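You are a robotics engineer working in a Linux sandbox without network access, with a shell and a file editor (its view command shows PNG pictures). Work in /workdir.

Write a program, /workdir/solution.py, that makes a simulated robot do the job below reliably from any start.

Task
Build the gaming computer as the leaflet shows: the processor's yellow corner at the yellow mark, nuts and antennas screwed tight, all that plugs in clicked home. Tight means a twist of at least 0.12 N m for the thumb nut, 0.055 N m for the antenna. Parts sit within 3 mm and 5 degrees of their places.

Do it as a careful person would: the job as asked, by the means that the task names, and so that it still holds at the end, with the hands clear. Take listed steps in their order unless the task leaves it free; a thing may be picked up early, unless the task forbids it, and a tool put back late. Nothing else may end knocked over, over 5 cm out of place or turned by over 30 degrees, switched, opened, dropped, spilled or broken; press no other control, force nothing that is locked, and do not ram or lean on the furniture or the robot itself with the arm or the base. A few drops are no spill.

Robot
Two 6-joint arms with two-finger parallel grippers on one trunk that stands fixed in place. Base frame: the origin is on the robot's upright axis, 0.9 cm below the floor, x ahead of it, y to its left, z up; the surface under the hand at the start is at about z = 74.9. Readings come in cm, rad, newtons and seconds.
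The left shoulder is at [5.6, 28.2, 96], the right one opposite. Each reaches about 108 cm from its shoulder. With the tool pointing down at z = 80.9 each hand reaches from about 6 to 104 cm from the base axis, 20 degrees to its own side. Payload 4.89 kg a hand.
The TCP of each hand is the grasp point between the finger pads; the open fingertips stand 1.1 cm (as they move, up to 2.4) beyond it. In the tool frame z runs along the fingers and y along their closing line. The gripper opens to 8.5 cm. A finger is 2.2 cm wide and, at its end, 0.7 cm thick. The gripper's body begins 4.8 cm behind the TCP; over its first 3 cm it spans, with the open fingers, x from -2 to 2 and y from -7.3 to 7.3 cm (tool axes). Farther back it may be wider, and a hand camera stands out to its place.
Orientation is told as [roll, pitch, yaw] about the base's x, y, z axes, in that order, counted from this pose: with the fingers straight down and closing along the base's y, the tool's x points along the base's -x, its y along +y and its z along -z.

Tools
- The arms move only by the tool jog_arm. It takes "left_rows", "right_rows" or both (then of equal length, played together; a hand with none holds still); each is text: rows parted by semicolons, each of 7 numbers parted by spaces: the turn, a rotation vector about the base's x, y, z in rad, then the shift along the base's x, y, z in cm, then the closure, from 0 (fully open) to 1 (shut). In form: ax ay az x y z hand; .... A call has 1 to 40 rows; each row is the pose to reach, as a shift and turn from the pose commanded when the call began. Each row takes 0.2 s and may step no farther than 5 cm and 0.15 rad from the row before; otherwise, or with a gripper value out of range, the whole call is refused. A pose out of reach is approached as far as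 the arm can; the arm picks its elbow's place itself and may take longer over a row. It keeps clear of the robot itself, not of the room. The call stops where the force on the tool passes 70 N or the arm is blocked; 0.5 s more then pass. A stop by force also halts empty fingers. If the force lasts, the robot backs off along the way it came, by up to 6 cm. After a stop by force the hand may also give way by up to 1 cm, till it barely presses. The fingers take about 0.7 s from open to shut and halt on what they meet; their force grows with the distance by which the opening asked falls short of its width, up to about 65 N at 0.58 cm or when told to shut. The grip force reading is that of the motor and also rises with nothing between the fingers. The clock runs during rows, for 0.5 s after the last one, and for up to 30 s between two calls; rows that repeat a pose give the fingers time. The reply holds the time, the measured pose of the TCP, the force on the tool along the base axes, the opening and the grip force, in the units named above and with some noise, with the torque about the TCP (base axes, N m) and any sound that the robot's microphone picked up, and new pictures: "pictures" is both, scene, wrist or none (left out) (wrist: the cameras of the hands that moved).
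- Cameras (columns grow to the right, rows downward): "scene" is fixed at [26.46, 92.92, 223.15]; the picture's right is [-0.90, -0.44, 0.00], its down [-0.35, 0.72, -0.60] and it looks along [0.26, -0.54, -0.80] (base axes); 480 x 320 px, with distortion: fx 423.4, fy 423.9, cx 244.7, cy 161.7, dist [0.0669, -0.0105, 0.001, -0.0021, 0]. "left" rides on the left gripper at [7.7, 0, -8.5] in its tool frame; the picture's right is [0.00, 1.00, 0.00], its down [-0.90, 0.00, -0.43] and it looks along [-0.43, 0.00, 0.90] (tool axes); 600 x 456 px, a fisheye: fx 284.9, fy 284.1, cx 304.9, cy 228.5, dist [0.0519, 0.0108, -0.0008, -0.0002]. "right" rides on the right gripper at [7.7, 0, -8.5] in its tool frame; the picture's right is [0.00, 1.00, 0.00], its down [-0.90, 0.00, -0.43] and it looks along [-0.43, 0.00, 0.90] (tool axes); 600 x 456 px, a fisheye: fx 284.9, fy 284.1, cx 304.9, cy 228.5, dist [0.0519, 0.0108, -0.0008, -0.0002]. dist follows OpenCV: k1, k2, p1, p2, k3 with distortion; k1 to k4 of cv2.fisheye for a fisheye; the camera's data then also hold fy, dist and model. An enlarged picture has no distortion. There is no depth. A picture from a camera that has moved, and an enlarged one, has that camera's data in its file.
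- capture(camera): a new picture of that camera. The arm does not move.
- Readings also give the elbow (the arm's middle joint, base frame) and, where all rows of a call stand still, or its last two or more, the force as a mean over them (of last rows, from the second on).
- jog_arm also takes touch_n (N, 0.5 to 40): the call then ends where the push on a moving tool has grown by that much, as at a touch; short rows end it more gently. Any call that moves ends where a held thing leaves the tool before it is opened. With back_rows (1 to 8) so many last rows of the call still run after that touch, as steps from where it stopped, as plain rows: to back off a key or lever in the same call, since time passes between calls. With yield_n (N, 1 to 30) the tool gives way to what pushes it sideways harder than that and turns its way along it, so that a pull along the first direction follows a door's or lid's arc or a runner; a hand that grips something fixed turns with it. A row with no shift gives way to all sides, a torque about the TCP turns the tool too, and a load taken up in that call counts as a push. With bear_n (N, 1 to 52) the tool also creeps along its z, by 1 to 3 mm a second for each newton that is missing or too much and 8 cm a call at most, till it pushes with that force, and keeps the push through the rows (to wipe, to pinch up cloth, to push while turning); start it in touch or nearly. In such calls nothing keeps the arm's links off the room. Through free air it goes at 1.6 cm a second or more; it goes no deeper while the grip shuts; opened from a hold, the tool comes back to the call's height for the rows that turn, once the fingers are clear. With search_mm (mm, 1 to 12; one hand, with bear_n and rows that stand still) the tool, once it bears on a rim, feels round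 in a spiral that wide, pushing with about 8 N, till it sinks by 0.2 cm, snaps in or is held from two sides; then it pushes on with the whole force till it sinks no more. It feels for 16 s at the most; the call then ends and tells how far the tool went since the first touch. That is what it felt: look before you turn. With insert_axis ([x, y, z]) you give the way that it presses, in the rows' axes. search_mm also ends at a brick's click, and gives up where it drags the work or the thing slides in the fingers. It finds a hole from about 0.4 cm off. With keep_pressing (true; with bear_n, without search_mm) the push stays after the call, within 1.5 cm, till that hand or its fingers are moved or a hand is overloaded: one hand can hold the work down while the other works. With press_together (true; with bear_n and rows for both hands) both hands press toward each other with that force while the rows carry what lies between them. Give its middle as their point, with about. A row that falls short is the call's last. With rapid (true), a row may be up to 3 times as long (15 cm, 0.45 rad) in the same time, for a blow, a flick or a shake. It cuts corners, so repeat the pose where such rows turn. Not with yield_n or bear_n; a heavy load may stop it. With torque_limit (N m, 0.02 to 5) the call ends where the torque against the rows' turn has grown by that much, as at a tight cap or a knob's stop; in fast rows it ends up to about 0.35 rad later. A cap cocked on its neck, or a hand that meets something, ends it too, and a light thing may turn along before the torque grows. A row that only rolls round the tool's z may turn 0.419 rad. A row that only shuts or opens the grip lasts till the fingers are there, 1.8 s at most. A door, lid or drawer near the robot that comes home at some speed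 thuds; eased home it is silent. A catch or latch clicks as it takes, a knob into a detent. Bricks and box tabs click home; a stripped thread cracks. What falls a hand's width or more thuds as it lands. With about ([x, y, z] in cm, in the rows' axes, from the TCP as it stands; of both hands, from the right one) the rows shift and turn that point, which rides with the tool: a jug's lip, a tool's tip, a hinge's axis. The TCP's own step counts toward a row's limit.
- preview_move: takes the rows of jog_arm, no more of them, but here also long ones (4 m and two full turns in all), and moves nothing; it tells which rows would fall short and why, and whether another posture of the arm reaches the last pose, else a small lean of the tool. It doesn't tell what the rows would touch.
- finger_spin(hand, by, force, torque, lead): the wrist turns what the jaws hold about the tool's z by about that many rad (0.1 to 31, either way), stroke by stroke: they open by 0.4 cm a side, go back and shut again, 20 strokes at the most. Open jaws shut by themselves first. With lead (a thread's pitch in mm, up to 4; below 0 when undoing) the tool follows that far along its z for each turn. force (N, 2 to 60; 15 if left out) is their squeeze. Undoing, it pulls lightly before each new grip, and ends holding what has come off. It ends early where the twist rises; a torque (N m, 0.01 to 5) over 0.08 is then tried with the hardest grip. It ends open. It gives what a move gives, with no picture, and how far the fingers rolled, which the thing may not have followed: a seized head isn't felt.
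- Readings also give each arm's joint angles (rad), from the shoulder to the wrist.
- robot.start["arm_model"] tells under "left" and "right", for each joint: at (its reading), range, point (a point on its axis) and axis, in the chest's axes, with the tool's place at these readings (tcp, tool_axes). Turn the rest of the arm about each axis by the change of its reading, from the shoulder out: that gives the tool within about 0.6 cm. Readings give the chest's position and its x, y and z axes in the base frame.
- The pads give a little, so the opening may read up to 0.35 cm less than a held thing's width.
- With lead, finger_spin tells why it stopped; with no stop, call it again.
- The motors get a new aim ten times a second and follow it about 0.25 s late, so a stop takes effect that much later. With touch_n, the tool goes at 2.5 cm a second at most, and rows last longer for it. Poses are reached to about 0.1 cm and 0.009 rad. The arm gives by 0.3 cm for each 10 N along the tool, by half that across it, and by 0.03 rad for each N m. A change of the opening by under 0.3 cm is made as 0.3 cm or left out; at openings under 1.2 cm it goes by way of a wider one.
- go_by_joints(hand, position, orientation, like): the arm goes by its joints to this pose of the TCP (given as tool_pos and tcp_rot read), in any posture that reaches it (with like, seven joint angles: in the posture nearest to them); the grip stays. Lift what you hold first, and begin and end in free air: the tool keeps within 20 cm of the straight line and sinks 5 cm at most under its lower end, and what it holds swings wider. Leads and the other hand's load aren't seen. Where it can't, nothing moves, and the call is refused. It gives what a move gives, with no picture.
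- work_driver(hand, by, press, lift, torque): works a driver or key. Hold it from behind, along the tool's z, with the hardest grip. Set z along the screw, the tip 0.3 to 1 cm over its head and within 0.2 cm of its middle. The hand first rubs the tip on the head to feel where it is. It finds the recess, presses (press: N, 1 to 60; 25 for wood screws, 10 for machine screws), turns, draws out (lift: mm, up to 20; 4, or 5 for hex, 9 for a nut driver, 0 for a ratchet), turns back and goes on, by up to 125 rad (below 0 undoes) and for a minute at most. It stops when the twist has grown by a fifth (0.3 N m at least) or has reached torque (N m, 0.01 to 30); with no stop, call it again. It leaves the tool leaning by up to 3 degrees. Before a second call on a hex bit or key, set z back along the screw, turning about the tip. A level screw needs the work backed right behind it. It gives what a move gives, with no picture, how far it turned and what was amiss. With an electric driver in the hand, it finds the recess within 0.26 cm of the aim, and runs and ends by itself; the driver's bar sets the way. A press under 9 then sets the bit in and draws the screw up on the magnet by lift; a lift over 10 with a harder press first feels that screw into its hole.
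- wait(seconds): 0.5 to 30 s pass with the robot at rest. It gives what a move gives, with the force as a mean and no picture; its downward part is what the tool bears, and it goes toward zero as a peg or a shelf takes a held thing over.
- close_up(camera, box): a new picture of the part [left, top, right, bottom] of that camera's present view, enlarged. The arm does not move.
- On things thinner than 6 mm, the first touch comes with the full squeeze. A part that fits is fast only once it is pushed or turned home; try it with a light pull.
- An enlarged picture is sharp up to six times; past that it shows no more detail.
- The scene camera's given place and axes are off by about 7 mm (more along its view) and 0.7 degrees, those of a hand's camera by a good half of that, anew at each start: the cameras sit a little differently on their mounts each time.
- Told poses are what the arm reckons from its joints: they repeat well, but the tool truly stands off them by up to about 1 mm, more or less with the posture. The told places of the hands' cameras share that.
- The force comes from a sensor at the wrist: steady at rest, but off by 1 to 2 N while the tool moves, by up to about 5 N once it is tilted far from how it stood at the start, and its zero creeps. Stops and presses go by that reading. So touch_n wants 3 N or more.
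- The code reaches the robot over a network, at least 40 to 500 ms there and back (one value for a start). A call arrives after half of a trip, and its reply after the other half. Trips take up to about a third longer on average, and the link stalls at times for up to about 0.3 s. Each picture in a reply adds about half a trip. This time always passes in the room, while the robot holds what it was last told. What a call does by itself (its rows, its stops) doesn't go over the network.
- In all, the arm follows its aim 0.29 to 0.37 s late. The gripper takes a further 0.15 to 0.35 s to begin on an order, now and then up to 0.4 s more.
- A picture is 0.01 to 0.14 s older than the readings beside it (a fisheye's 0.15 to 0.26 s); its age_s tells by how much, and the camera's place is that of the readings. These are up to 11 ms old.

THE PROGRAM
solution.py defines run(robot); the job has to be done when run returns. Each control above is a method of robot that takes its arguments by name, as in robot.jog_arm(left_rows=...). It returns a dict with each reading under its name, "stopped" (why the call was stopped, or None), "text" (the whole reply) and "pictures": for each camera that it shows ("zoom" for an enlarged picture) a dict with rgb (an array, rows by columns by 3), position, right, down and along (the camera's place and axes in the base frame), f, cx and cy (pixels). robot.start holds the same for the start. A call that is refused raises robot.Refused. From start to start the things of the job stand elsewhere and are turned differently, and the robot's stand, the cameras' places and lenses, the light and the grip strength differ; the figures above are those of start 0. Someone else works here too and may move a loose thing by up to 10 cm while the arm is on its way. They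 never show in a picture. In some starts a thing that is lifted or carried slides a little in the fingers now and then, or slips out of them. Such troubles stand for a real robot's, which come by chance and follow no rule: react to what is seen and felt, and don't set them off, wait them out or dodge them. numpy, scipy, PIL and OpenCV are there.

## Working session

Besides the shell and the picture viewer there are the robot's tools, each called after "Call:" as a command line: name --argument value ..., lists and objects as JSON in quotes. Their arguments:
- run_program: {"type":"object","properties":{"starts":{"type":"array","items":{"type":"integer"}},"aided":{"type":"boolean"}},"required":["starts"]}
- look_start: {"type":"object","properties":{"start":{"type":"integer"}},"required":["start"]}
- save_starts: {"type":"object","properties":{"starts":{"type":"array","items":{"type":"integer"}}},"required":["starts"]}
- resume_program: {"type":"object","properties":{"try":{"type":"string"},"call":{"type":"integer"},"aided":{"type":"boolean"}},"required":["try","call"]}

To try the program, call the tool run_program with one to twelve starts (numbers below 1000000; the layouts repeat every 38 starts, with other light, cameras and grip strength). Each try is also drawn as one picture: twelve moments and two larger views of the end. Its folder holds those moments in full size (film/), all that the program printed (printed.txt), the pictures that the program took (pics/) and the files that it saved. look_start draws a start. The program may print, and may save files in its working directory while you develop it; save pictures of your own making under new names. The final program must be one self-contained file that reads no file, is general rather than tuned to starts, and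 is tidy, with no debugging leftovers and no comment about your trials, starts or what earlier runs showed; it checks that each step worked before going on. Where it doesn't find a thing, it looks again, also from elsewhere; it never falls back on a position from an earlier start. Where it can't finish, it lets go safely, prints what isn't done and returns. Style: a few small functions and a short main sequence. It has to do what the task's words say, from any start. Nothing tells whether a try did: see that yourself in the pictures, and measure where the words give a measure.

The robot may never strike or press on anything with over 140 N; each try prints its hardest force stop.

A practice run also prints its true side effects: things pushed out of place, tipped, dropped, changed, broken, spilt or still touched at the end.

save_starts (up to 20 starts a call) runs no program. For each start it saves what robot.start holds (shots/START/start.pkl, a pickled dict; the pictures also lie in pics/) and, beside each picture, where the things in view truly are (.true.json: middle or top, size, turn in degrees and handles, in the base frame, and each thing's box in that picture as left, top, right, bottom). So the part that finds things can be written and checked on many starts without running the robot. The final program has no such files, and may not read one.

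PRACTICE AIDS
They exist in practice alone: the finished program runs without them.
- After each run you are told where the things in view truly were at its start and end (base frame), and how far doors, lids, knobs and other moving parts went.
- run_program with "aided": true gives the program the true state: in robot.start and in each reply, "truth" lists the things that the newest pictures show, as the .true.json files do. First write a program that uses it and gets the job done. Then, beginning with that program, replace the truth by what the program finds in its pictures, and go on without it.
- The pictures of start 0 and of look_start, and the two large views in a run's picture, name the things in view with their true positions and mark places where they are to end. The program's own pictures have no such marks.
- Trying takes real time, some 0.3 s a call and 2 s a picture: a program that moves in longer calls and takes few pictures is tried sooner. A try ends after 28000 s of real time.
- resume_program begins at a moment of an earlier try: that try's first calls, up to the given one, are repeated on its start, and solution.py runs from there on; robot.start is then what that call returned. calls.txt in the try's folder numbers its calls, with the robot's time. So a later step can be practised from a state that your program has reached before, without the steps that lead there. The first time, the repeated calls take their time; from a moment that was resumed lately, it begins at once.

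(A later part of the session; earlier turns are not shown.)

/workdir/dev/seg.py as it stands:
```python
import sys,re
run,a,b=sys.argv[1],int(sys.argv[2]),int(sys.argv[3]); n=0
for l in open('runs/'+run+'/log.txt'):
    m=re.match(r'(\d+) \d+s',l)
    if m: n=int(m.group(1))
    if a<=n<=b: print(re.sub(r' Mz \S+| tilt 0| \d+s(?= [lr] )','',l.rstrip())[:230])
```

Call:
run_program --starts '[119,190,157,194,120,131,233,234,245,246]' --aided true

```text
start 119: the program ran to its end; ended at 1994 s after 1253 calls; force stops 0; side effects: none; picture: runs/039_start119/film.png
truly, at the start (base frame, cm): computer frame middle [81.8, 3.2, 75.3], turned 177.0 degrees; processor middle [71.9, 46.4, 74.5], turned -93.0 degrees; cooler middle [75.5, 34.7, 75.2], turned -93.0 degrees; thumb nut middle [77.7, 48.0, 75.6], turned -93.0 degrees; cooler fan middle [88.1, 37.2, 74.2], turned -93.0 degrees; antenna middle [90.6, 47.3, 77.8], turned -93.0 degrees; thumb nut middle [77.5, 43.5, 75.6], turned -93.0 degrees; cooler fan middle [87.7, 30.5, 74.2], turned -93.0 degrees; antenna middle [90.4, 42.8, 77.8], turned -93.0 degrees; small heat sink middle [84.1, 45.4, 74.2], turned -93.0 degrees; memory stick middle [80.0, -15.8, 75.4], turned -89.0 degrees; memory stick middle [80.1, -19.8, 75.4], turned -89.0 degrees; power module middle [74.4, -31.6, 75.2], turned -89.0 degrees; sound card middle [78.2, -31.5, 76.0], turned -89.0 degrees; graphics card middle [93.8, -22.6, 76.9], turned -89.0 degrees; purple drive middle [82.2, -30.9, 78.4], turned -89.0 degrees
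truly, at the end (base frame, cm): computer frame middle [81.3, 3.3, 75.3], turned 176.0 degrees; processor middle [88.7, -0.7, 75.6], turned 176.0 degrees; cooler middle [88.9, -0.7, 77.5], turned 176.0 degrees; thumb nut middle [83.8, -0.4, 78.6], turned 152.0 degrees; cooler fan middle [88.1, 37.2, 74.2], turned -93.0 degrees; antenna middle [96.3, 4.3, 81.0], turned 10.0 degrees; thumb nut middle [93.8, -1.1, 78.5], turned 18.0 degrees; cooler fan middle [87.7, 30.5, 74.2], turned -93.0 degrees; antenna middle [95.6, -6.1, 81.0], turned -7.0 degrees; small heat sink middle [84.1, 45.4, 74.2], turned -93.0 degrees; memory stick middle [80.0, -15.8, 75.4], turned -89.0 degrees; memory stick middle [80.1, -19.8, 75.4], turned -89.0 degrees; power module middle [74.4, -31.6, 75.2], turned -89.0 degrees; sound card middle [78.2, -31.5, 76.0], turned -89.0 degrees; graphics card middle [93.8, -22.6, 76.9], turned -89.0 degrees; purple drive middle [82.2, -30.9, 78.4], turned -89.0 degrees
The computer is built.

start 190: the program ran to its end; ended at 1637 s after 926 calls; force stops 0; side effects: none; picture: runs/039_start190/film.png
truly, at the start (base frame, cm): computer frame middle [77.7, 2.1, 77.2], turned -90.0 degrees; processor middle [71.6, 38.5, 76.4], turned -93.0 degrees; cooler middle [75.4, 26.9, 77.0], turned -93.0 degrees; thumb nut middle [77.4, 40.4, 77.5], turned -92.0 degrees; cooler fan middle [88.0, 29.7, 76.1], turned -92.0 degrees; antenna middle [90.4, 39.9, 79.6], turned -92.0 degrees; thumb nut middle [77.3, 35.9, 77.5], turned -92.0 degrees; cooler fan middle [87.7, 22.9, 76.1], turned -92.0 degrees; antenna middle [90.2, 35.4, 79.6], turned -93.0 degrees; small heat sink middle [83.9, 37.8, 76.1], turned -93.0 degrees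; memory stick middle [76.6, -19.7, 77.3], turned -88.0 degrees; memory stick middle [76.7, -23.7, 77.3], turned -88.0 degrees; power module middle [71.0, -35.5, 77.0], turned -88.0 degrees; sound card middle [74.8, -35.4, 77.8], turned -88.0 degrees; graphics card middle [95.2, -20.2, 78.5], turned -104.0 degrees; purple drive middle [78.8, -34.7, 80.3], turned -88.0 degrees
truly, at the end (base frame, cm): computer frame middle [77.4, 2.2, 77.2], turned -90.0 degrees; processor middle [81.0, 9.9, 77.4], turned -90.0 degrees; cooler middle [80.9, 10.1, 79.4], turned -90.0 degrees; thumb nut middle [81.0, 5.0, 80.5], turned 148.0 degrees; cooler fan middle [88.0, 29.8, 76.1], turned -92.0 degrees; antenna middle [75.4, 17.1, 82.8], turned 28.0 degrees; thumb nut middle [81.0, 14.9, 80.4], turned -51.0 degrees; cooler fan middle [87.7, 23.0, 76.1], turned -92.0 degrees; antenna middle [85.9, 17.1, 82.8], turned 28.0 degrees; small heat sink middle [83.8, 37.9, 76.1], turned -92.0 degrees; memory stick middle [76.6, -19.7, 77.3], turned -88.0 degrees; memory stick middle [76.7, -23.7, 77.3], turned -88.0 degrees; power module middle [71.0, -35.5, 77.0], turned -88.0 degrees; sound card middle [74.8, -35.4, 77.8], turned -88.0 degrees; graphics card middle [95.2, -20.2, 78.5], turned -104.0 degrees; purple drive middle [78.8, -34.7, 80.3], turned -88.0 degrees
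The computer is built.

start 157: the program ran to its end; ended at 2055 s after 1320 calls; force stops 0; side effects: none; picture: runs/039_start157/film.png
truly, at the start (base frame, cm): computer frame middle [81.8, 3.2, 75.3], turned 177.0 degrees; processor middle [71.9, 46.4, 74.5], turned -93.0 degrees; cooler middle [75.5, 34.7, 75.2], turned -93.0 degrees; thumb nut middle [77.7, 48.0, 75.6], turned -93.0 degrees; cooler fan middle [88.1, 37.2, 74.2], turned -93.0 degrees; antenna middle [90.6, 47.3, 77.8], turned -93.0 degrees; thumb nut middle [77.5, 43.5, 75.6], turned -93.0 degrees; cooler fan middle [87.7, 30.5, 74.2], turned -93.0 degrees; antenna middle [90.4, 42.8, 77.8], turned -93.0 degrees; small heat sink middle [84.1, 45.4, 74.2], turned -93.0 degrees; memory stick middle [80.0, -15.8, 75.4], turned -89.0 degrees; memory stick middle [80.1, -19.8, 75.4], turned -89.0 degrees; power module middle [74.4, -31.6, 75.2], turned -89.0 degrees; sound card middle [78.2, -31.5, 76.0], turned -89.0 degrees; graphics card middle [93.8, -22.6, 76.9], turned -89.0 degrees; purple drive middle [82.2, -30.9, 78.4], turned -89.0 degrees
truly, at the end (base frame, cm): computer frame middle [81.6, 3.2, 75.3], turned 177.0 degrees; processor middle [89.1, -0.8, 75.6], turned 177.0 degrees; cooler middle [89.1, -0.7, 77.5], turned 177.0 degrees; thumb nut middle [84.1, -0.5, 78.6], turned 132.0 degrees; cooler fan middle [88.1, 37.2, 74.2], turned -93.0 degrees; antenna middle [96.6, 4.3, 81.0], turned 10.0 degrees; thumb nut middle [94.1, -1.1, 78.5], turned -13.0 degrees; cooler fan middle [87.7, 30.5, 74.2], turned -93.0 degrees; antenna middle [96.0, -6.1, 81.0], turned 168.0 degrees; small heat sink middle [84.1, 45.4, 74.2], turned -93.0 degrees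; memory stick middle [80.0, -15.8, 75.4], turned -89.0 degrees; memory stick middle [80.1, -19.8, 75.4], turned -89.0 degrees; power module middle [74.4, -31.6, 75.2], turned -89.0 degrees; sound card middle [78.2, -31.5, 76.0], turned -89.0 degrees; graphics card middle [93.8, -22.6, 76.9], turned -89.0 degrees; purple drive middle [82.2, -30.9, 78.4], turned -89.0 degrees
The computer is built.

start 194: the program ran to its end; ended at 1909 s after 857 calls; force stops 0; side effects: none; picture: runs/039_start194/film.png
truly, at the start (base frame, cm): computer frame middle [80.8, 4.0, 75.6], turned 5.0 degrees; processor middle [69.7, 40.4, 74.8], turned -86.0 degrees; cooler middle [74.5, 29.8, 75.5], turned -86.0 degrees; thumb nut middle [75.1, 42.7, 75.9], turned -86.0 degrees; cooler fan middle [86.1, 33.7, 74.5], turned -86.0 degrees; antenna middle [87.4, 43.5, 77.9], turned -86.0 degrees; thumb nut middle [75.3, 38.4, 75.9], turned -86.0 degrees; cooler fan middle [86.6, 27.3, 74.5], turned -86.0 degrees; antenna middle [87.7, 39.3, 77.9], turned -86.0 degrees; small heat sink middle [81.4, 41.0, 74.5], turned -86.0 degrees; memory stick middle [86.1, -17.8, 75.7], turned -90.0 degrees; memory stick middle [86.2, -21.6, 75.7], turned -90.0 degrees; power module middle [80.5, -32.7, 75.5], turned -90.0 degrees; sound card middle [84.1, -32.7, 76.2], turned -90.0 degrees; graphics card middle [107.9, -30.7, 74.5], turned 80.0 degrees; purple drive middle [87.9, -32.2, 78.5], turned -90.0 degrees
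truly, at the end (base frame, cm): computer frame middle [80.7, 4.1, 75.6], turned 5.0 degrees; processor middle [73.1, 6.8, 75.8], turned 5.0 degrees; cooler middle [72.9, 6.8, 77.7], turned 5.0 degrees; thumb nut middle [77.8, 7.3, 78.7], turned 63.0 degrees; cooler fan middle [86.1, 33.7, 74.5], turned -86.0 degrees; antenna middle [66.7, 0.9, 81.0], turned -125.0 degrees; thumb nut middle [68.3, 6.4, 78.7], turned -105.0 degrees; cooler fan middle [86.6, 27.3, 74.5], turned -86.0 degrees; antenna middle [65.8, 10.9, 81.0], turned -125.0 degrees; small heat sink middle [81.4, 41.0, 74.5], turned -86.0 degrees; memory stick middle [86.1, -17.8, 75.7], turned -90.0 degrees; memory stick middle [86.2, -21.6, 75.7], turned -90.0 degrees; power module middle [80.5, -32.7, 75.5], turned -90.0 degrees; sound card middle [84.1, -32.7, 76.2], turned -90.0 degrees; graphics card middle [107.9, -30.7, 74.5], turned 80.0 degrees; purple drive middle [87.9, -32.2, 78.5], turned -90.0 degrees
Trying the processor again: it slipped out of the fingers
The computer is built.

start 120: the program ran to its end; ended at 1869 s after 1101 calls; force stops 0; side effects: none; picture: runs/039_start120/film.png
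truly, at the start (base frame, cm): computer frame middle [87.7, 15.9, 75.6], turned -155.0 degrees; processor middle [72.6, 50.5, 74.8], turned -80.0 degrees; cooler middle [78.3, 40.5, 75.5], turned -80.0 degrees; thumb nut middle [77.6, 53.2, 75.9], turned -80.0 degrees; cooler fan middle [89.4, 45.5, 74.5], turned -80.0 degrees; antenna middle [89.7, 55.3, 77.9], turned -80.0 degrees; thumb nut middle [78.3, 49.1, 75.9], turned -80.0 degrees; cooler fan middle [90.5, 39.2, 74.5], turned -80.0 degrees; antenna middle [90.4, 51.1, 77.9], turned -80.0 degrees; small heat sink middle [84.0, 52.2, 74.5], turned -80.0 degrees; memory stick middle [88.4, -10.3, 75.7], turned -74.0 degrees; memory stick middle [89.4, -13.9, 75.7], turned -74.0 degrees; power module middle [86.9, -26.0, 75.5], turned -74.0 degrees; sound card middle [90.4, -25.1, 76.2], turned -74.0 degrees; graphics card middle [106.5, -8.0, 75.2], turned -74.0 degrees; purple drive middle [93.9, -23.6, 78.5], turned -74.0 degrees
truly, at the end (base frame, cm): computer frame middle [87.2, 15.9, 75.6], turned -155.0 degrees; processor middle [95.2, 16.0, 75.8], turned -155.0 degrees; cooler middle [95.3, 16.1, 77.7], turned -155.0 degrees; thumb nut middle [91.0, 14.0, 78.7], turned 122.0 degrees; cooler fan middle [89.4, 45.5, 74.5], turned -80.0 degrees; antenna middle [99.1, 23.7, 80.9], turned 81.0 degrees; thumb nut middle [99.5, 18.0, 78.7], turned 46.0 degrees; cooler fan middle [90.5, 39.2, 74.5], turned -80.0 degrees; antenna middle [103.3, 14.8, 80.9], turned 66.0 degrees; small heat sink middle [84.0, 52.2, 74.5], turned -80.0 degrees; memory stick middle [88.4, -10.3, 75.7], turned -74.0 degrees; memory stick middle [89.4, -13.9, 75.7], turned -74.0 degrees; power module middle [86.9, -26.0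, 75.5], turned -74.0 degrees; sound card middle [90.4, -25.1, 76.2], turned -74.0 degrees; graphics card middle [106.5, -8.0, 75.2], turned -74.0 degrees; purple drive middle [93.9, -23.6, 78.5], turned -74.0 degrees
Trying the processor again: the jaws did not get it
The computer is built.

start 131: the program ran to its end; ended at 1724 s after 725 calls; force stops 0; side effects: none; picture: runs/039_start131/film.png
truly, at the start (base frame, cm): computer frame middle [81.6, 6.9, 75.4], turned -158.0 degrees; processor middle [64.3, 39.9, 74.6], turned -77.0 degrees; cooler middle [70.7, 30.3, 75.3], turned -77.0 degrees; thumb nut middle [69.2, 42.9, 75.7], turned -77.0 degrees; cooler fan middle [81.4, 35.9, 74.3], turned -77.0 degrees; antenna middle [81.1, 45.7, 77.7], turned -77.0 degrees; thumb nut middle [70.2, 38.8, 75.7], turned -77.0 degrees; cooler fan middle [82.9, 29.7, 74.3], turned -77.0 degrees; antenna middle [82.0, 41.5, 77.7], turned -77.0 degrees; small heat sink middle [75.6, 42.3, 74.3], turned -77.0 degrees; memory stick middle [83.5, -21.2, 75.5], turned -73.0 degrees; memory stick middle [84.7, -24.8, 75.5], turned -73.0 degrees; power module middle [82.6, -37.0, 75.3], turned -73.0 degrees; sound card middle [86.0, -35.9, 76.0], turned -73.0 degrees; graphics card middle [108.5, -27.9, 74.4], turned 84.0 degrees; purple drive middle [89.4, -34.4, 78.3], turned -73.0 degrees
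truly, at the end (base frame, cm): computer frame middle [81.5, 7.0, 75.4], turned -157.0 degrees; processor middle [89.6, 6.6, 75.6], turned -157.0 degrees; cooler middle [89.5, 6.6, 77.5], turned -157.0 degrees; thumb nut middle [85.2, 4.9, 78.5], turned 80.0 degrees; cooler fan middle [81.3, 35.9, 74.3], turned -77.0 degrees; antenna middle [93.8, 14.1, 80.7], turned -104.0 degrees; thumb nut middle [90.8, 15.9, 75.9], turned 12.0 degrees; cooler fan middle [82.9, 29.5, 74.3], turned -77.0 degrees; antenna middle [97.6, 5.0, 80.7], turned -83.0 degrees; small heat sink middle [75.4, 42.4, 74.3], turned -77.0 degrees; memory stick middle [83.5, -21.2, 75.5], turned -73.0 degrees; memory stick middle [84.7, -24.8, 75.5], turned -73.0 degrees; power module middle [82.6, -37.0, 75.3], turned -73.0 degrees; sound card middle [86.0, -35.9, 76.0], turned -73.0 degrees; graphics card middle [108.5, -27.9, 74.4], turned 84.0 degrees; purple drive middle [89.4, -34.4, 78.3], turned -73.0 degrees
Trying the first thumb nut again: it slipped out of the fingers
Trying the first thumb nut again: the first thumb nut is not where it was
Trying the first thumb nut again: too many looks
The computer is built.

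start 233: the program ran to its end; ended at 2204 s after 1267 calls; force stops 0; side effects: none; picture: runs/039_start233/film.png
truly, at the start (base frame, cm): computer frame middle [81.8, 3.2, 75.3], turned 177.0 degrees; processor middle [71.9, 46.4, 74.5], turned -93.0 degrees; cooler middle [75.5, 34.7, 75.2], turned -93.0 degrees; thumb nut middle [77.7, 48.0, 75.6], turned -93.0 degrees; cooler fan middle [88.1, 37.2, 74.2], turned -93.0 degrees; antenna middle [90.6, 47.3, 77.8], turned -93.0 degrees; thumb nut middle [77.5, 43.5, 75.6], turned -93.0 degrees; cooler fan middle [87.7, 30.5, 74.2], turned -93.0 degrees; antenna middle [90.4, 42.8, 77.8], turned -93.0 degrees; small heat sink middle [84.1, 45.4, 74.2], turned -93.0 degrees; memory stick middle [80.0, -15.8, 75.4], turned -89.0 degrees; memory stick middle [80.1, -19.8, 75.4], turned -89.0 degrees; power module middle [74.4, -31.6, 75.2], turned -89.0 degrees; sound card middle [78.2, -31.5, 76.0], turned -89.0 degrees; graphics card middle [93.8, -22.6, 76.9], turned -89.0 degrees; purple drive middle [82.2, -30.9, 78.4], turned -89.0 degrees
truly, at the end (base frame, cm): computer frame middle [81.2, 3.2, 75.3], turned 176.0 degrees; processor middle [88.6, -0.8, 75.6], turned 176.0 degrees; cooler middle [88.6, -0.8, 77.5], turned 176.0 degrees; thumb nut middle [83.7, -0.5, 78.6], turned 147.0 degrees; cooler fan middle [88.1, 37.2, 74.2], turned -93.0 degrees; antenna middle [96.2, 4.2, 81.0], turned 11.0 degrees; thumb nut middle [93.6, -1.2, 78.5], turned -10.0 degrees; cooler fan middle [87.7, 30.5, 74.2], turned -93.0 degrees; antenna middle [95.5, -6.2, 81.0], turned 10.0 degrees; small heat sink middle [84.1, 45.4, 74.2], turned -93.0 degrees; memory stick middle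 [80.0, -15.8, 75.4], turned -89.0 degrees; memory stick middle [80.1, -19.8, 75.4], turned -89.0 degrees; power module middle [74.4, -31.6, 75.2], turned -89.0 degrees; sound card middle [78.2, -31.5, 76.0], turned -89.0 degrees; graphics card middle [93.8, -22.6, 76.9], turned -89.0 degrees; purple drive middle [82.2, -30.9, 78.4], turned -89.0 degrees
The computer is built.

start 234: the program ran to its end; ended at 1843 s after 988 calls; force stops 0; side effects: none; picture: runs/039_start234/film.png
truly, at the start (base frame, cm): computer frame middle [87.7, 15.9, 75.6], turned -155.0 degrees; processor middle [72.6, 50.5, 74.8], turned -80.0 degrees; cooler middle [78.3, 40.5, 75.5], turned -80.0 degrees; thumb nut middle [77.6, 53.2, 75.9], turned -80.0 degrees; cooler fan middle [89.4, 45.5, 74.5], turned -80.0 degrees; antenna middle [89.7, 55.3, 77.9], turned -80.0 degrees; thumb nut middle [78.3, 49.1, 75.9], turned -80.0 degrees; cooler fan middle [90.5, 39.2, 74.5], turned -80.0 degrees; antenna middle [90.4, 51.1, 77.9], turned -80.0 degrees; small heat sink middle [84.0, 52.2, 74.5], turned -80.0 degrees; memory stick middle [88.4, -10.3, 75.7], turned -74.0 degrees; memory stick middle [89.4, -13.9, 75.7], turned -74.0 degrees; power module middle [86.9, -26.0, 75.5], turned -74.0 degrees; sound card middle [90.4, -25.1, 76.2], turned -74.0 degrees; graphics card middle [106.6, -7.9, 75.2], turned -75.0 degrees; purple drive middle [93.9, -23.6, 78.5], turned -74.0 degrees
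truly, at the end (base frame, cm): computer frame middle [87.4, 16.2, 75.6], turned -154.0 degrees; processor middle [95.4, 16.3, 75.8], turned -154.0 degrees; cooler middle [95.5, 16.5, 77.7], turned -154.0 degrees; thumb nut middle [91.2, 14.3, 78.7], turned 119.0 degrees; cooler fan middle [89.4, 45.5, 74.5], turned -80.0 degrees; antenna middle [99.2, 24.0, 80.9], turned 67.0 degrees; thumb nut middle [99.7, 18.4, 78.7], turned 29.0 degrees; cooler fan middle [90.5, 39.2, 74.5], turned -80.0 degrees; antenna middle [103.6, 15.2, 80.9], turned 83.0 degrees; small heat sink middle [84.0, 52.2, 74.5], turned -80.0 degrees; memory stick middle [88.4, -10.3, 75.7], turned -74.0 degrees; memory stick middle [89.4, -13.9, 75.7], turned -74.0 degrees; power module middle [86.9, -26.0, 75.5], turned -74.0 degrees; sound card middle [90.4, -25.1, 76.2], turned -74.0 degrees; graphics card middle [106.6, -7.9, 75.2], turned -75.0 degrees; purple drive middle [93.9, -23.6, 78.5], turned -74.0 degrees
The computer is built.

start 245: the program ran to its end; ended at 1685 s after 894 calls; force stops 0; side effects: none; picture: runs/039_start245/film.png
truly, at the start (base frame, cm): computer frame middle [81.6, 6.9, 75.4], turned -158.0 degrees; processor middle [64.3, 39.9, 74.6], turned -77.0 degrees; cooler middle [70.7, 30.3, 75.3], turned -77.0 degrees; thumb nut middle [69.2, 42.9, 75.7], turned -77.0 degrees; cooler fan middle [81.4, 35.9, 74.3], turned -77.0 degrees; antenna middle [81.1, 45.7, 77.7], turned -77.0 degrees; thumb nut middle [70.2, 38.8, 75.7], turned -77.0 degrees; cooler fan middle [82.9, 29.7, 74.3], turned -77.0 degrees; antenna middle [82.0, 41.5, 77.7], turned -77.0 degrees; small heat sink middle [75.6, 42.3, 74.3], turned -77.0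 degrees; memory stick middle [83.5, -21.2, 75.5], turned -73.0 degrees; memory stick middle [84.7, -24.8, 75.5], turned -73.0 degrees; power module middle [82.6, -37.0, 75.3], turned -73.0 degrees; sound card middle [86.0, -35.9, 76.0], turned -73.0 degrees; graphics card middle [108.5, -27.9, 74.4], turned 84.0 degrees; purple drive middle [89.4, -34.4, 78.3], turned -73.0 degrees
truly, at the end (base frame, cm): computer frame middle [81.4, 7.0, 75.4], turned -157.0 degrees; processor middle [89.4, 6.6, 75.6], turned -158.0 degrees; cooler middle [89.5, 6.8, 77.5], turned -157.0 degrees; thumb nut middle [85.1, 4.9, 78.5], turned -141.0 degrees; cooler fan middle [81.4, 35.9, 74.3], turned -77.0 degrees; antenna middle [93.7, 14.1, 80.7], turned -31.0 degrees; thumb nut middle [93.8, 8.4, 78.5], turned 62.0 degrees; cooler fan middle [82.9, 29.7, 74.3], turned -77.0 degrees; antenna middle [97.5, 5.0, 80.7], turned -105.0 degrees; small heat sink middle [75.6, 42.3, 74.3], turned -77.0 degrees; memory stick middle [83.5, -21.2, 75.5], turned -73.0 degrees; memory stick middle [84.7, -24.8, 75.5], turned -73.0 degrees; power module middle [82.6, -37.0, 75.3], turned -73.0 degrees; sound card middle [86.0, -35.9, 76.0], turned -73.0 degrees; graphics card middle [108.5, -27.9, 74.4], turned 84.0 degrees; purple drive middle [89.4, -34.4, 78.3], turned -73.0 degrees
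The computer is built.

start 246: the program ran to its end; ended at 2545 s after 1341 calls; force stops 0; side effects: none; picture: runs/039_start246/film.png
truly, at the start (base frame, cm): computer frame middle [84.1, 1.2, 76.1], turned -141.0 degrees; processor middle [75.0, 39.7, 75.2], turned -88.0 degrees; cooler middle [79.9, 28.1, 75.9], turned -88.0 degrees; thumb nut middle [80.8, 42.0, 76.4], turned -88.0 degrees; cooler fan middle [92.6, 32.0, 74.9], turned -88.0 degrees; antenna middle [94.2, 42.6, 78.6], turned -88.0 degrees; thumb nut middle [81.0, 37.4, 76.4], turned -88.0 degrees; cooler fan middle [92.9, 25.0, 74.9], turned -88.0 degrees; antenna middle [94.4, 38.0, 78.6], turned -88.0 degrees; small heat sink middle [87.6, 40.0, 74.9], turned -88.0 degrees; memory stick middle [82.5, -23.2, 76.2], turned -88.0 degrees; memory stick middle [82.7, -27.3, 76.2], turned -88.0 degrees; power module middle [77.0, -39.5, 75.9], turned -88.0 degrees; sound card middle [80.9, -39.4, 76.8], turned -88.0 degrees; graphics card middle [96.9, -30.0, 77.7], turned -88.0 degrees; purple drive middle [85.0, -38.7, 79.3], turned -88.0 degrees
truly, at the end (base frame, cm): computer frame middle [83.9, 1.4, 76.1], turned -140.0 degrees; processor middle [92.4, 3.6, 76.3], turned -140.0 degrees; cooler middle [92.3, 3.7, 78.4], turned -140.0 degrees; thumb nut middle [88.4, 0.4, 79.4], turned 110.0 degrees; cooler fan middle [92.5, 32.2, 74.9], turned -88.0 degrees; antenna middle [94.4, 12.8, 81.9], turned 1.0 degrees; thumb nut middle [96.4, 6.9, 79.4], turned -83.0 degrees; cooler fan middle [92.8, 25.2, 74.9], turned -88.0 degrees; antenna middle [101.3, 4.5, 81.9], turned 15.0 degrees; small heat sink middle [87.6, 40.2, 74.9], turned -88.0 degrees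; memory stick middle [82.5, -23.2, 76.2], turned -88.0 degrees; memory stick middle [82.7, -27.3, 76.2], turned -88.0 degrees; power module middle [77.0, -39.5, 75.9], turned -88.0 degrees; sound card middle [80.9, -39.4, 76.8], turned -88.0 degrees; graphics card middle [96.9, -30.0, 77.7], turned -88.0 degrees; purple drive middle [85.0, -38.7, 79.3], turned -88.0 degrees
The computer is built.
```

```bash
cd /workdir; V=1 python dev/brief.py runs/039_* | grep -E '^##|^nut|^anten' | sed -E 's/ p[0-9]+ h[-0-9.]+//g; s/ o\[[^]]*\]//g' | cut -c1-420; grep "first an" runs/039_start157/tw.txt | cut -d' ' -f4- | tail -9; python dev/seg.py 039_start131 73 175 | grep -vE '^miss|^[0-9]+ [lr] ' | cut -c1-230
```

```text
## runs/039_start119
nut 74: L-mount-.92 0 0 0 0 0 5g 4g 0 0 5! 3g 2g 0 0 0 0 0 4g 0 0 0 0 0 1g 5! 10g 15g 14g 15g 18g 22g 18g
nut 496: L-mount-1. 0 0 0 0 0 1g 0 0 0 5! 13g 12g 13g 12g 12g 13g 13g 18g 19g 15g 19g
anten 855: L-mount-.87 0 0 0 5! 8g 4g 0 0 5! 8g 6g 12g 22g 22g
anten 1086: L-mount-.92 0 0 0 0 5! 7g 3g 0 0 0 5! 16g 15g 1994s
## runs/039_start120
nut 92: L-mount-.92 0 0 0 0 0 2g 0 0 0 0 0 1g 0 0 0 0 0 3g 5! 2g 0 0 0 12g 12g 22g 22g
nut 392: L-mount-.99 0 0 0 0 0 1g 0 0 0 0 5! 15g 19g 24g 26g
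anten 584: L-mount-.87 0 0 0 5! 3g 5g 5g 1g 0 5! 3g 5g 4g 0 0 0 0 18g 21g
anten 872: L-mount-.97 A(1.03 1.03) 0 0 0 0 0 2g 0 0 0 0 0 3g 0 5! 10g 13g 13g 15g 1869s
## runs/039_start131
nut 72: L-mount-.97 THUD **81of the fingers; S31 S52 S71 S57 S72 S31 L-pull p7 p7 **116where it was; S27 S54 S71 S49 S78 L-drag S34 S63 S70 L-pull p7 p7 **170too many looks; **170170 GAVE UP;
nut 171: L-mount-1. 0 0 0 0 0 1g 0 0 0 0 0 0g 0 0 5! 21g 28g L-drag
anten 362: L-mount-.92 A(.78 .83) 0 0 0 5! 5g 4g 0 5! 4g 0 0 3g 0 0 5! 40g 42g
anten 588: L-mount-.99 0 0 0 0 0 4g 0 0 5! 29g 28g 1724s
## runs/039_start157
nut 72: L-mount-.92 0 0 0 5! 7g 6g 4g 0 5! 8g 3g 2g 5! 4g 0 5! 9g 5g 7g 8g 6g 5g 5g 8g 8g 6g 6g 3g 0 7g 2g 5! 18g 28g 35g
nut 726: L-mount-1. 0 0 0 0 0 1g 0 0 0 5! 19g 26g 29g
anten 892: L-mount-.87 0 0 0 0 5! 8g 11g 7g 11g 6g 10g 10g
anten 1114: L-mount-.92 0 0 0 0 0 8g 9g 5g 1g 0 0 31g 41g 2055s
## runs/039_start190
nut 72: L-mount-1. 0 0 0 0 0 1g 0 0 0 0 0 1g 0 0 5! 9g 12g 11g 17g 21g 16g 17g
nut 372: L-mount-1. 0 0 0 0 0 2g 0 0 0 0 0 1g 0 0 0 5! 13g 9g 13g 19g 21g 17g
anten 653: L-mount-1. 0 0 0 0 5! 11g 9g 10g 13g
anten 801: L-mount-1. 0 0 0 0 0 13g 12g 12g 1637s
## runs/039_start194
nut 89: L-mount-1. 0 0 0 0 0 2g 0 0 0 0 0 1g 0 0 5! 10g 15g 17g 22g 24g
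nut 342: L-mount-1. 0 0 0 0 0 0g 0 0 0 0 0 2g 0 0 0 5! 16g 18g 20g 23g
anten 575: L-mount-1. 0 0 0 0 0 0g 5! 13g 18g 19g
anten 727: L-mount-1. 0 0 0 0 0 1g 5! 14g 17g 1909s
## runs/039_start233
nut 74: L-mount-.92 5! 4g 0 0 0 2g 0 5! 5g 4g 0 4g 0 0 0 0 0 10g 4g 0 0 0 0 6g 4g 0 5! 30g 39g
nut 443: L-mount-1. 0 0 0 0 0 2g 0 0 0 0 5! 15g 20g 27g 28g
anten 637: L-mount-.87 0 0 5! 3g 0 5g 2g 0 0 0 5! 24g 27g
anten 824: L-mount-.92 0 5! 11g 7g 6g 8g 4g 5! 4g 5! 3g 8g 5g 8g 0g 5! 6g 5g 4g 5! 25g 50g 2204s
## runs/039_start234
nut 73: L-mount-.92 0 0 0 0 0 3g 0 0 0 0 0 5g 0 0 0 5! 0g 2g 0 0 5! 11g 17g 27g 26g
nut 366: L-mount-.99 A(.84 .48) 0 0 0 0 0 1g 0 0 0 5! 13g 20g 28g 25g
anten 557: L-mount-.87 A(.82 .82) 5! 2g 0 0 5! 1g 0 0 0 0 0 5g 5g 4g 0 0 0 20g 26g
anten 808: L-mount-.97 A(.99 .98) 0 0 0 0 0 4g 0 0 0 0 0 2g 0 5! 20g 15g 1843s
## runs/039_start245
nut 72: L-mount-.97 0 0 0 0 0 4g 0 0 0 0 0 3g 0 0 0 0 0 3g 0 0 0 0 0 4g 5! 19g 30g 31g
nut 357: L-mount-1. 0 0 0 0 0 1g 0 0 0 0 0 2g 0 0 5! 26g 28g
anten 537: L-mount-.92 0 0 0 0 0 5g 3g 0 0 0 0 5g 3g 5! 36g 44g
anten 753: L-mount-.99 A(.86 .88) 0 0 0 0 0 1g 0 0 5! 25g 37g 1685s
## runs/039_start246
nut 89: L-mount-.92 5! 5g 4g 0 0 3g 0 0 0 0 5! 6g 5g 3g 0 5! 4g 5g 6g 5g 5g 5g 4g 4g 0 0 0 0 0 2g 0 0 0 0 5! 25g 34g
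nut 610: L-mount-.99 0 0 0 0 0 5g 4g 0 5! 2g 0 5g 4g 0 0 0 0 3g 0 0 5! 26g 27g
anten 894: L-mount-.79 A(.74 .83) 0 0 0 5! 6g 7g 6g 8g 8g 7g 6g 1g 0 0 0 5! 43g 41g
anten 1201: L-mount-.97 A(.79 .81) 0 0 0 0 0 4g 0 0 5! 19g 29g 2545s
1.83 sq 0.41 -> 0.085 13 14 17 23 21 23 31 26 28 31 27 33 30 42 40 33 24 23 31 24 22 21 20
1.83 sq 0.49 -> 0.111 20 21 17 28 26 29 34 33 35 37 28 34 33 28 31 25 25 24 23 27 15 26 17
1.83 sq 0.57 -> 0.077 17 11 27 25 25 22 25 33 30 34 30 31 29 30 35 29 20 30 30 18 21 21 17
1.83 sq 0.65 -> 0.118 17 21 18 31 27 28 23 37 41 38 29 37 31 36 36 35 30 26 27 28 27 19 26
1.83 sq 0.73 -> 0.062 26 24 28 33 26 28 29 32 31 37 29 37 32 29 38 29 34 30 31 28 28 22 17
1.83 sq 0.81 -> 0.108 17 25 35 31 34 29 28 38 37 39 37 34 35 38 38 36 32 30 31 29 23 22 15
1.83 sq 0.89 -> 0.100 15 25 31 26 28 33 36 39 36 32 38 40 37 36 36 38 27 29 31 29 22 25 26
watch first thumb nut .67/1.07 .67/1.07 [-.09 .05 -0.] [0. -0. -0.] TRUE [.03 -.02 -.02]
watch first thumb nut .71/1.05 .72/1.06 [-.01 0. -.01] [0. -0. -0.] TRUE [.04 -.02 -.01]
TROUBLE 81 first thumb nut it slipped out of the fingers
snap 81
sharpen .08/.23 .15/.31 .16/.31 .15/.31 .13/.28 .15/.31 .08/.25 .05/.21 .05/.21 .04/.21 .15/.29 .15/.31 .02/.20 .04/.21 .05/.22 .05/.21 [99.25 10.82 76.01] up [-.11 .98 .16] TRUE [-6.15 .18 -.11] tilt 83
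sharpen .19/.52 .21/.52 .15/.20 .13/.30 [93.03 11.02 75.97] up [.08 .99 .13] TRUE [.07 -.02 -.07] tilt 83
sharpen .28/.70 .29/.71 .14/.35 .13/.35 [93.07 10.93 75.81] up [-.02 .99 .14] TRUE [.03 .07 .09] tilt 83
sharpen .17/.58 .16/.58 .09/.28 .13/.31 [93.06 11.05 75.92] up [-.21 .97 .14] TRUE [.04 -.05 -.02] tilt 83
sharpen .29/.72 .29/.72 .17/.44 .14/.30 [93.04 10.95 75.83] up [-.22 .97 .14] TRUE [.06 .05 .07] tilt 83
sharpen .09/.28 .10/.29 .10/.30 .09/.28 .08/.27 .09/.28 .03/.21 .05/.22 .03/.21 .05/.22 .11/.31 .09/.28 .03/.18 .05/.22 .07/.24 .05/.22 [101.11 -3.34 75.7] up [.36 .51 .78] TRUE [-8.01 14.34 .2] tilt 83
offset [4.87 -.86 1.43] False
snap 106
plan left pull 6.2
watch first thumb nut .46/1.06 .45/1.01 [.1 .03 0.] [-0. -0. -.3] TRUE [-.04 .02 .07] tilt 83
watch first thumb nut .06/-.13 .13/.01 [0. 0. 0.] [-0. -0. -0.] TRUE [2.13 -4.37 .07] tilt 83
TROUBLE 116 first thumb nut the first thumb nut is not where it was
snap 116
sharpen .03/.21 .13/.26 .05/.18 .13/.27 .05/.19 .13/.26 .06/.24 .05/.20 .05/.19 .05/.20 .06/.24 .13/.27 .06/.24 .05/.19 .03/.18 .05/.20 [80.76 19.22 75.37] up [-.52 -.46 -.72] TRUE [11.84 -7.22 .53] tilt 83
sharpen .23/.54 .21/.51 .07/.23 .06/.20 [92.59 11.96 75.94] up [-.22 .97 .14] TRUE [.01 .04 -.04] tilt 83
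sharpen .47/.70 .47/.71 .26/.37 .21/.26 [92.57 11.95 75.88] up [-.22 .97 .12] TRUE [.03 .05 .02] tilt 83
sharpen .12/.37 .23/.49 .10/.17 .16/.20 [92.52 12.13 76.] up [-.5 .86 -.05] TRUE [.08 -.13 -.1] tilt 83
sharpen .35/.78 .36/.78 .23/.42 .18/.39 [92.62 11.95 75.91] up [-.39 .91 .12] TRUE [-.02 .05 -.01] tilt 83
offset [5.96 -.74 1.45] False
snap 137
plan left drag 11.0
watch left tray .24/.57 .24/.56 [-.22 .01 0.] [0. 0. .3]
snap 145
snap 148
sharpen .12/.30 .15/.33 .14/.33 .15/.34 .13/.31 .15/.33 .04/.21 .10/.26 .03/.21 .10/.27 .15/.33 .15/.33 .04/.21 .10/.27 .05/.22 .10/.27 [96.53 16.75 75.42] up [-.27 .61 .75] TRUE [-3.93 -4.75 .48] tilt 83
sharpen .27/.63 .25/.62 .24/.60 .24/.61 .24/.62 .24/.62 .14/.40 .15/.24 .11/.36 .14/.24 .24/.59 .24/.61 .11/.36 .14/.35 .13/.36 .14/.34 [92.59 11.9 75.87] up [-.69 -.7 .15] TRUE [.01 .1 .03] tilt 83
sharpen .42/.70 .43/.69 .22/.34 .17/.28 [92.6 11.9 75.87] up [-.4 .91 .14] TRUE [0. .1 .03] tilt 83
offset [5.92 -.82 1.43] False
snap 160
plan left pull 12.3
watch first thumb nut .56/1.12 .58/1.12 [.04 .07 0.] [-0. -0. .1] TRUE [-.04 .03 .03] tilt 83
watch first thumb nut .61/1.13 .60/1.12 [.2 .28 -.04] [-.2 -.1 .7] TRUE [-.05 .03 .07] tilt 83
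snap 170
TROUBLE 170 first thumb nut too many looks
TROUBLE 170 GAVE UP
===== second thumb nut 171
snap 171
snap 174
plan left mount .0 z [0. 0. -1.] w 1.72
watch second thumb nut .61/.86 .60/.85 [-.16 .38 -0.] [-0. 0. -0.] TRUE [-.03 .02 -.02]
```

```bash
cd /workdir && wc -l src/* && sed -n '/^def widest_sweep/,$p' src/j_skills.py
```

```text
   140 src/a_geom.py
   248 src/b_shapes.py
   173 src/c_arm.py
    56 src/d_world.py
   101 src/e_plan.py
   234 src/f_vision.py
   124 src/g_bench.py
   143 src/h_survey.py
   255 src/h_track.py
   204 src/i_moves.py
   329 src/j_skills.py
    75 src/k_main.py
  2082 total
def widest_sweep(bench, part):
    """The arm, the first grip and the angle of the best clockwise stroke about a part on its stud."""
    grips, options = grips_of(part)[grips_of(part).mounts], []
    for arm in bench.arms:
        costs = worst = grip_costs(arm, grips, part.pose @ part.turns, bench.obstacles(part))
        for steps in range(1, 14):
            worst = np.maximum(worst, np.roll(costs, steps, 0))
            turn, grip = np.unravel_index(worst.argmin(), worst.shape)
            first = replace(grips[grip], tool=part.turns[turn] @ grips.tool[grip])
            options.append((worst.min() + 25 / steps + part.whim(), arm, first, steps * 2 * np.pi / len(part.turns)))
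    cost, *sweep = min(options, key=lambda option: option[0])
    if np.isinf(cost):
        raise Trouble("no hand has the room to turn it")
    return sweep


def pinch(arm, grip, squeeze):
    arm.jaws(grip.width - squeeze)
    if not arm.holds(grip):
        raise Trouble("the jaws did not get it")


def brisk_stroke(arm, part, grip, sweep):
    """Turns a part through one stroke and goes back with open jaws; tells whether it may have got stiff.

    A stop by torque turns the part back a little and may be a false alarm, so it is no sign of tightness."""
    tools = part.pose @ yawed(-np.linspace(0, sweep, int(sweep / 0.12) + 2)) @ grip.tool
    pinch(arm, grip, 0.33)
    stopped = arm.jog(pose(-0.08 * Z) @ [*tools[1:], tools[-1], tools[-1]], torque_limit=part.kind.torque + 0.16)
    loaded = arm.twist(part.centre)
    arm.jaws(grip.width + SLACK)
    twist = loaded - arm.twist(part.centre)
    arm.jog([*tools[gap(tools, arm.tool)[1].argmin()::-1], tools[0]])
    return bool(stopped) or twist > STIFF


def gentle_stroke(arm, part, grip, sweep, squeeze):
    """Turns a part step by step, with a pause whenever the twist is well over tight, and goes back with open jaws.

    Returns the most twist that it bore for three steps, less what the sensor reads there on the way back."""
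    def twist_at(angle, sunk):
        arm.jog([pose(-sunk * Z) @ part.pose @ yawed(-angle) @ grip.tool] * 2)
        return arm.twist(part.centre)

    steps, angles, twists = np.arange(15), [0], [arm.twist(part.centre)]
    pinch(arm, grip, squeeze)
    for _ in steps[1:]:
        angles.append(min(angles[-1] + 0.06 * (twists[-1] - twists[0] < part.kind.torque + 0.16), sweep))
        twists.append(twist_at(angles[-1], 0.08))
    arm.jaws(grip.width + SLACK)
    idle = np.polyval(np.polyfit(steps[::-2], [twist_at(angle, 0) for angle in angles[::-2]], 2), steps)
    return np.convolve(twists - idle, np.ones(3) / 3, "valid").max()


def tight(twists, torque):
    """Whether most of the last strokes bore more than this twist; the fewer they are, the more it has to be."""
    return any(statistics.median_low(twists[-count:]) > torque + 0.14 / count ** 0.7
               for count in range(2, len(twists) + 1, 2))


def screw_tight(bench, part):
    """Turns a part down its stud, and more gently with an ever firmer grip once it gets stiff."""
    part.pose = pose(0.15 * Z) @ part.home
    arm, grip, sweep = widest_sweep(bench, part)
    arm.opening, squeeze, twists = grip.width + SLACK, 0.33, [0]
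    hover(bench, arm, part.pose @ grip.tool)
    watch_frame(bench, arm, 0.25)
    bench.travel(arm, pose((grip.bite + 0.8) * Z) @ part.pose @ grip.tool)
    try:
        enter(arm, part, grip)
        while not tight(twists, part.kind.torque):
            if len(twists) > 35 + 70 / sweep:
                raise Trouble("it does not get tight", cost=25)
            if twists[-1] >= STIFF or len(twists) % 6 == 0:
                twists.append(gentle_stroke(arm, part, grip, sweep, squeeze))
            else:
                twists.append(STIFF * brisk_stroke(arm, part, grip, sweep))
            squeeze += 0.08 * (twists[-1] >= STIFF or len(twists) * sweep > 60)
    finally:
        arm.opening = grip.width + SLACK
        inspect(bench, arm, part)
    part.fast = True
```

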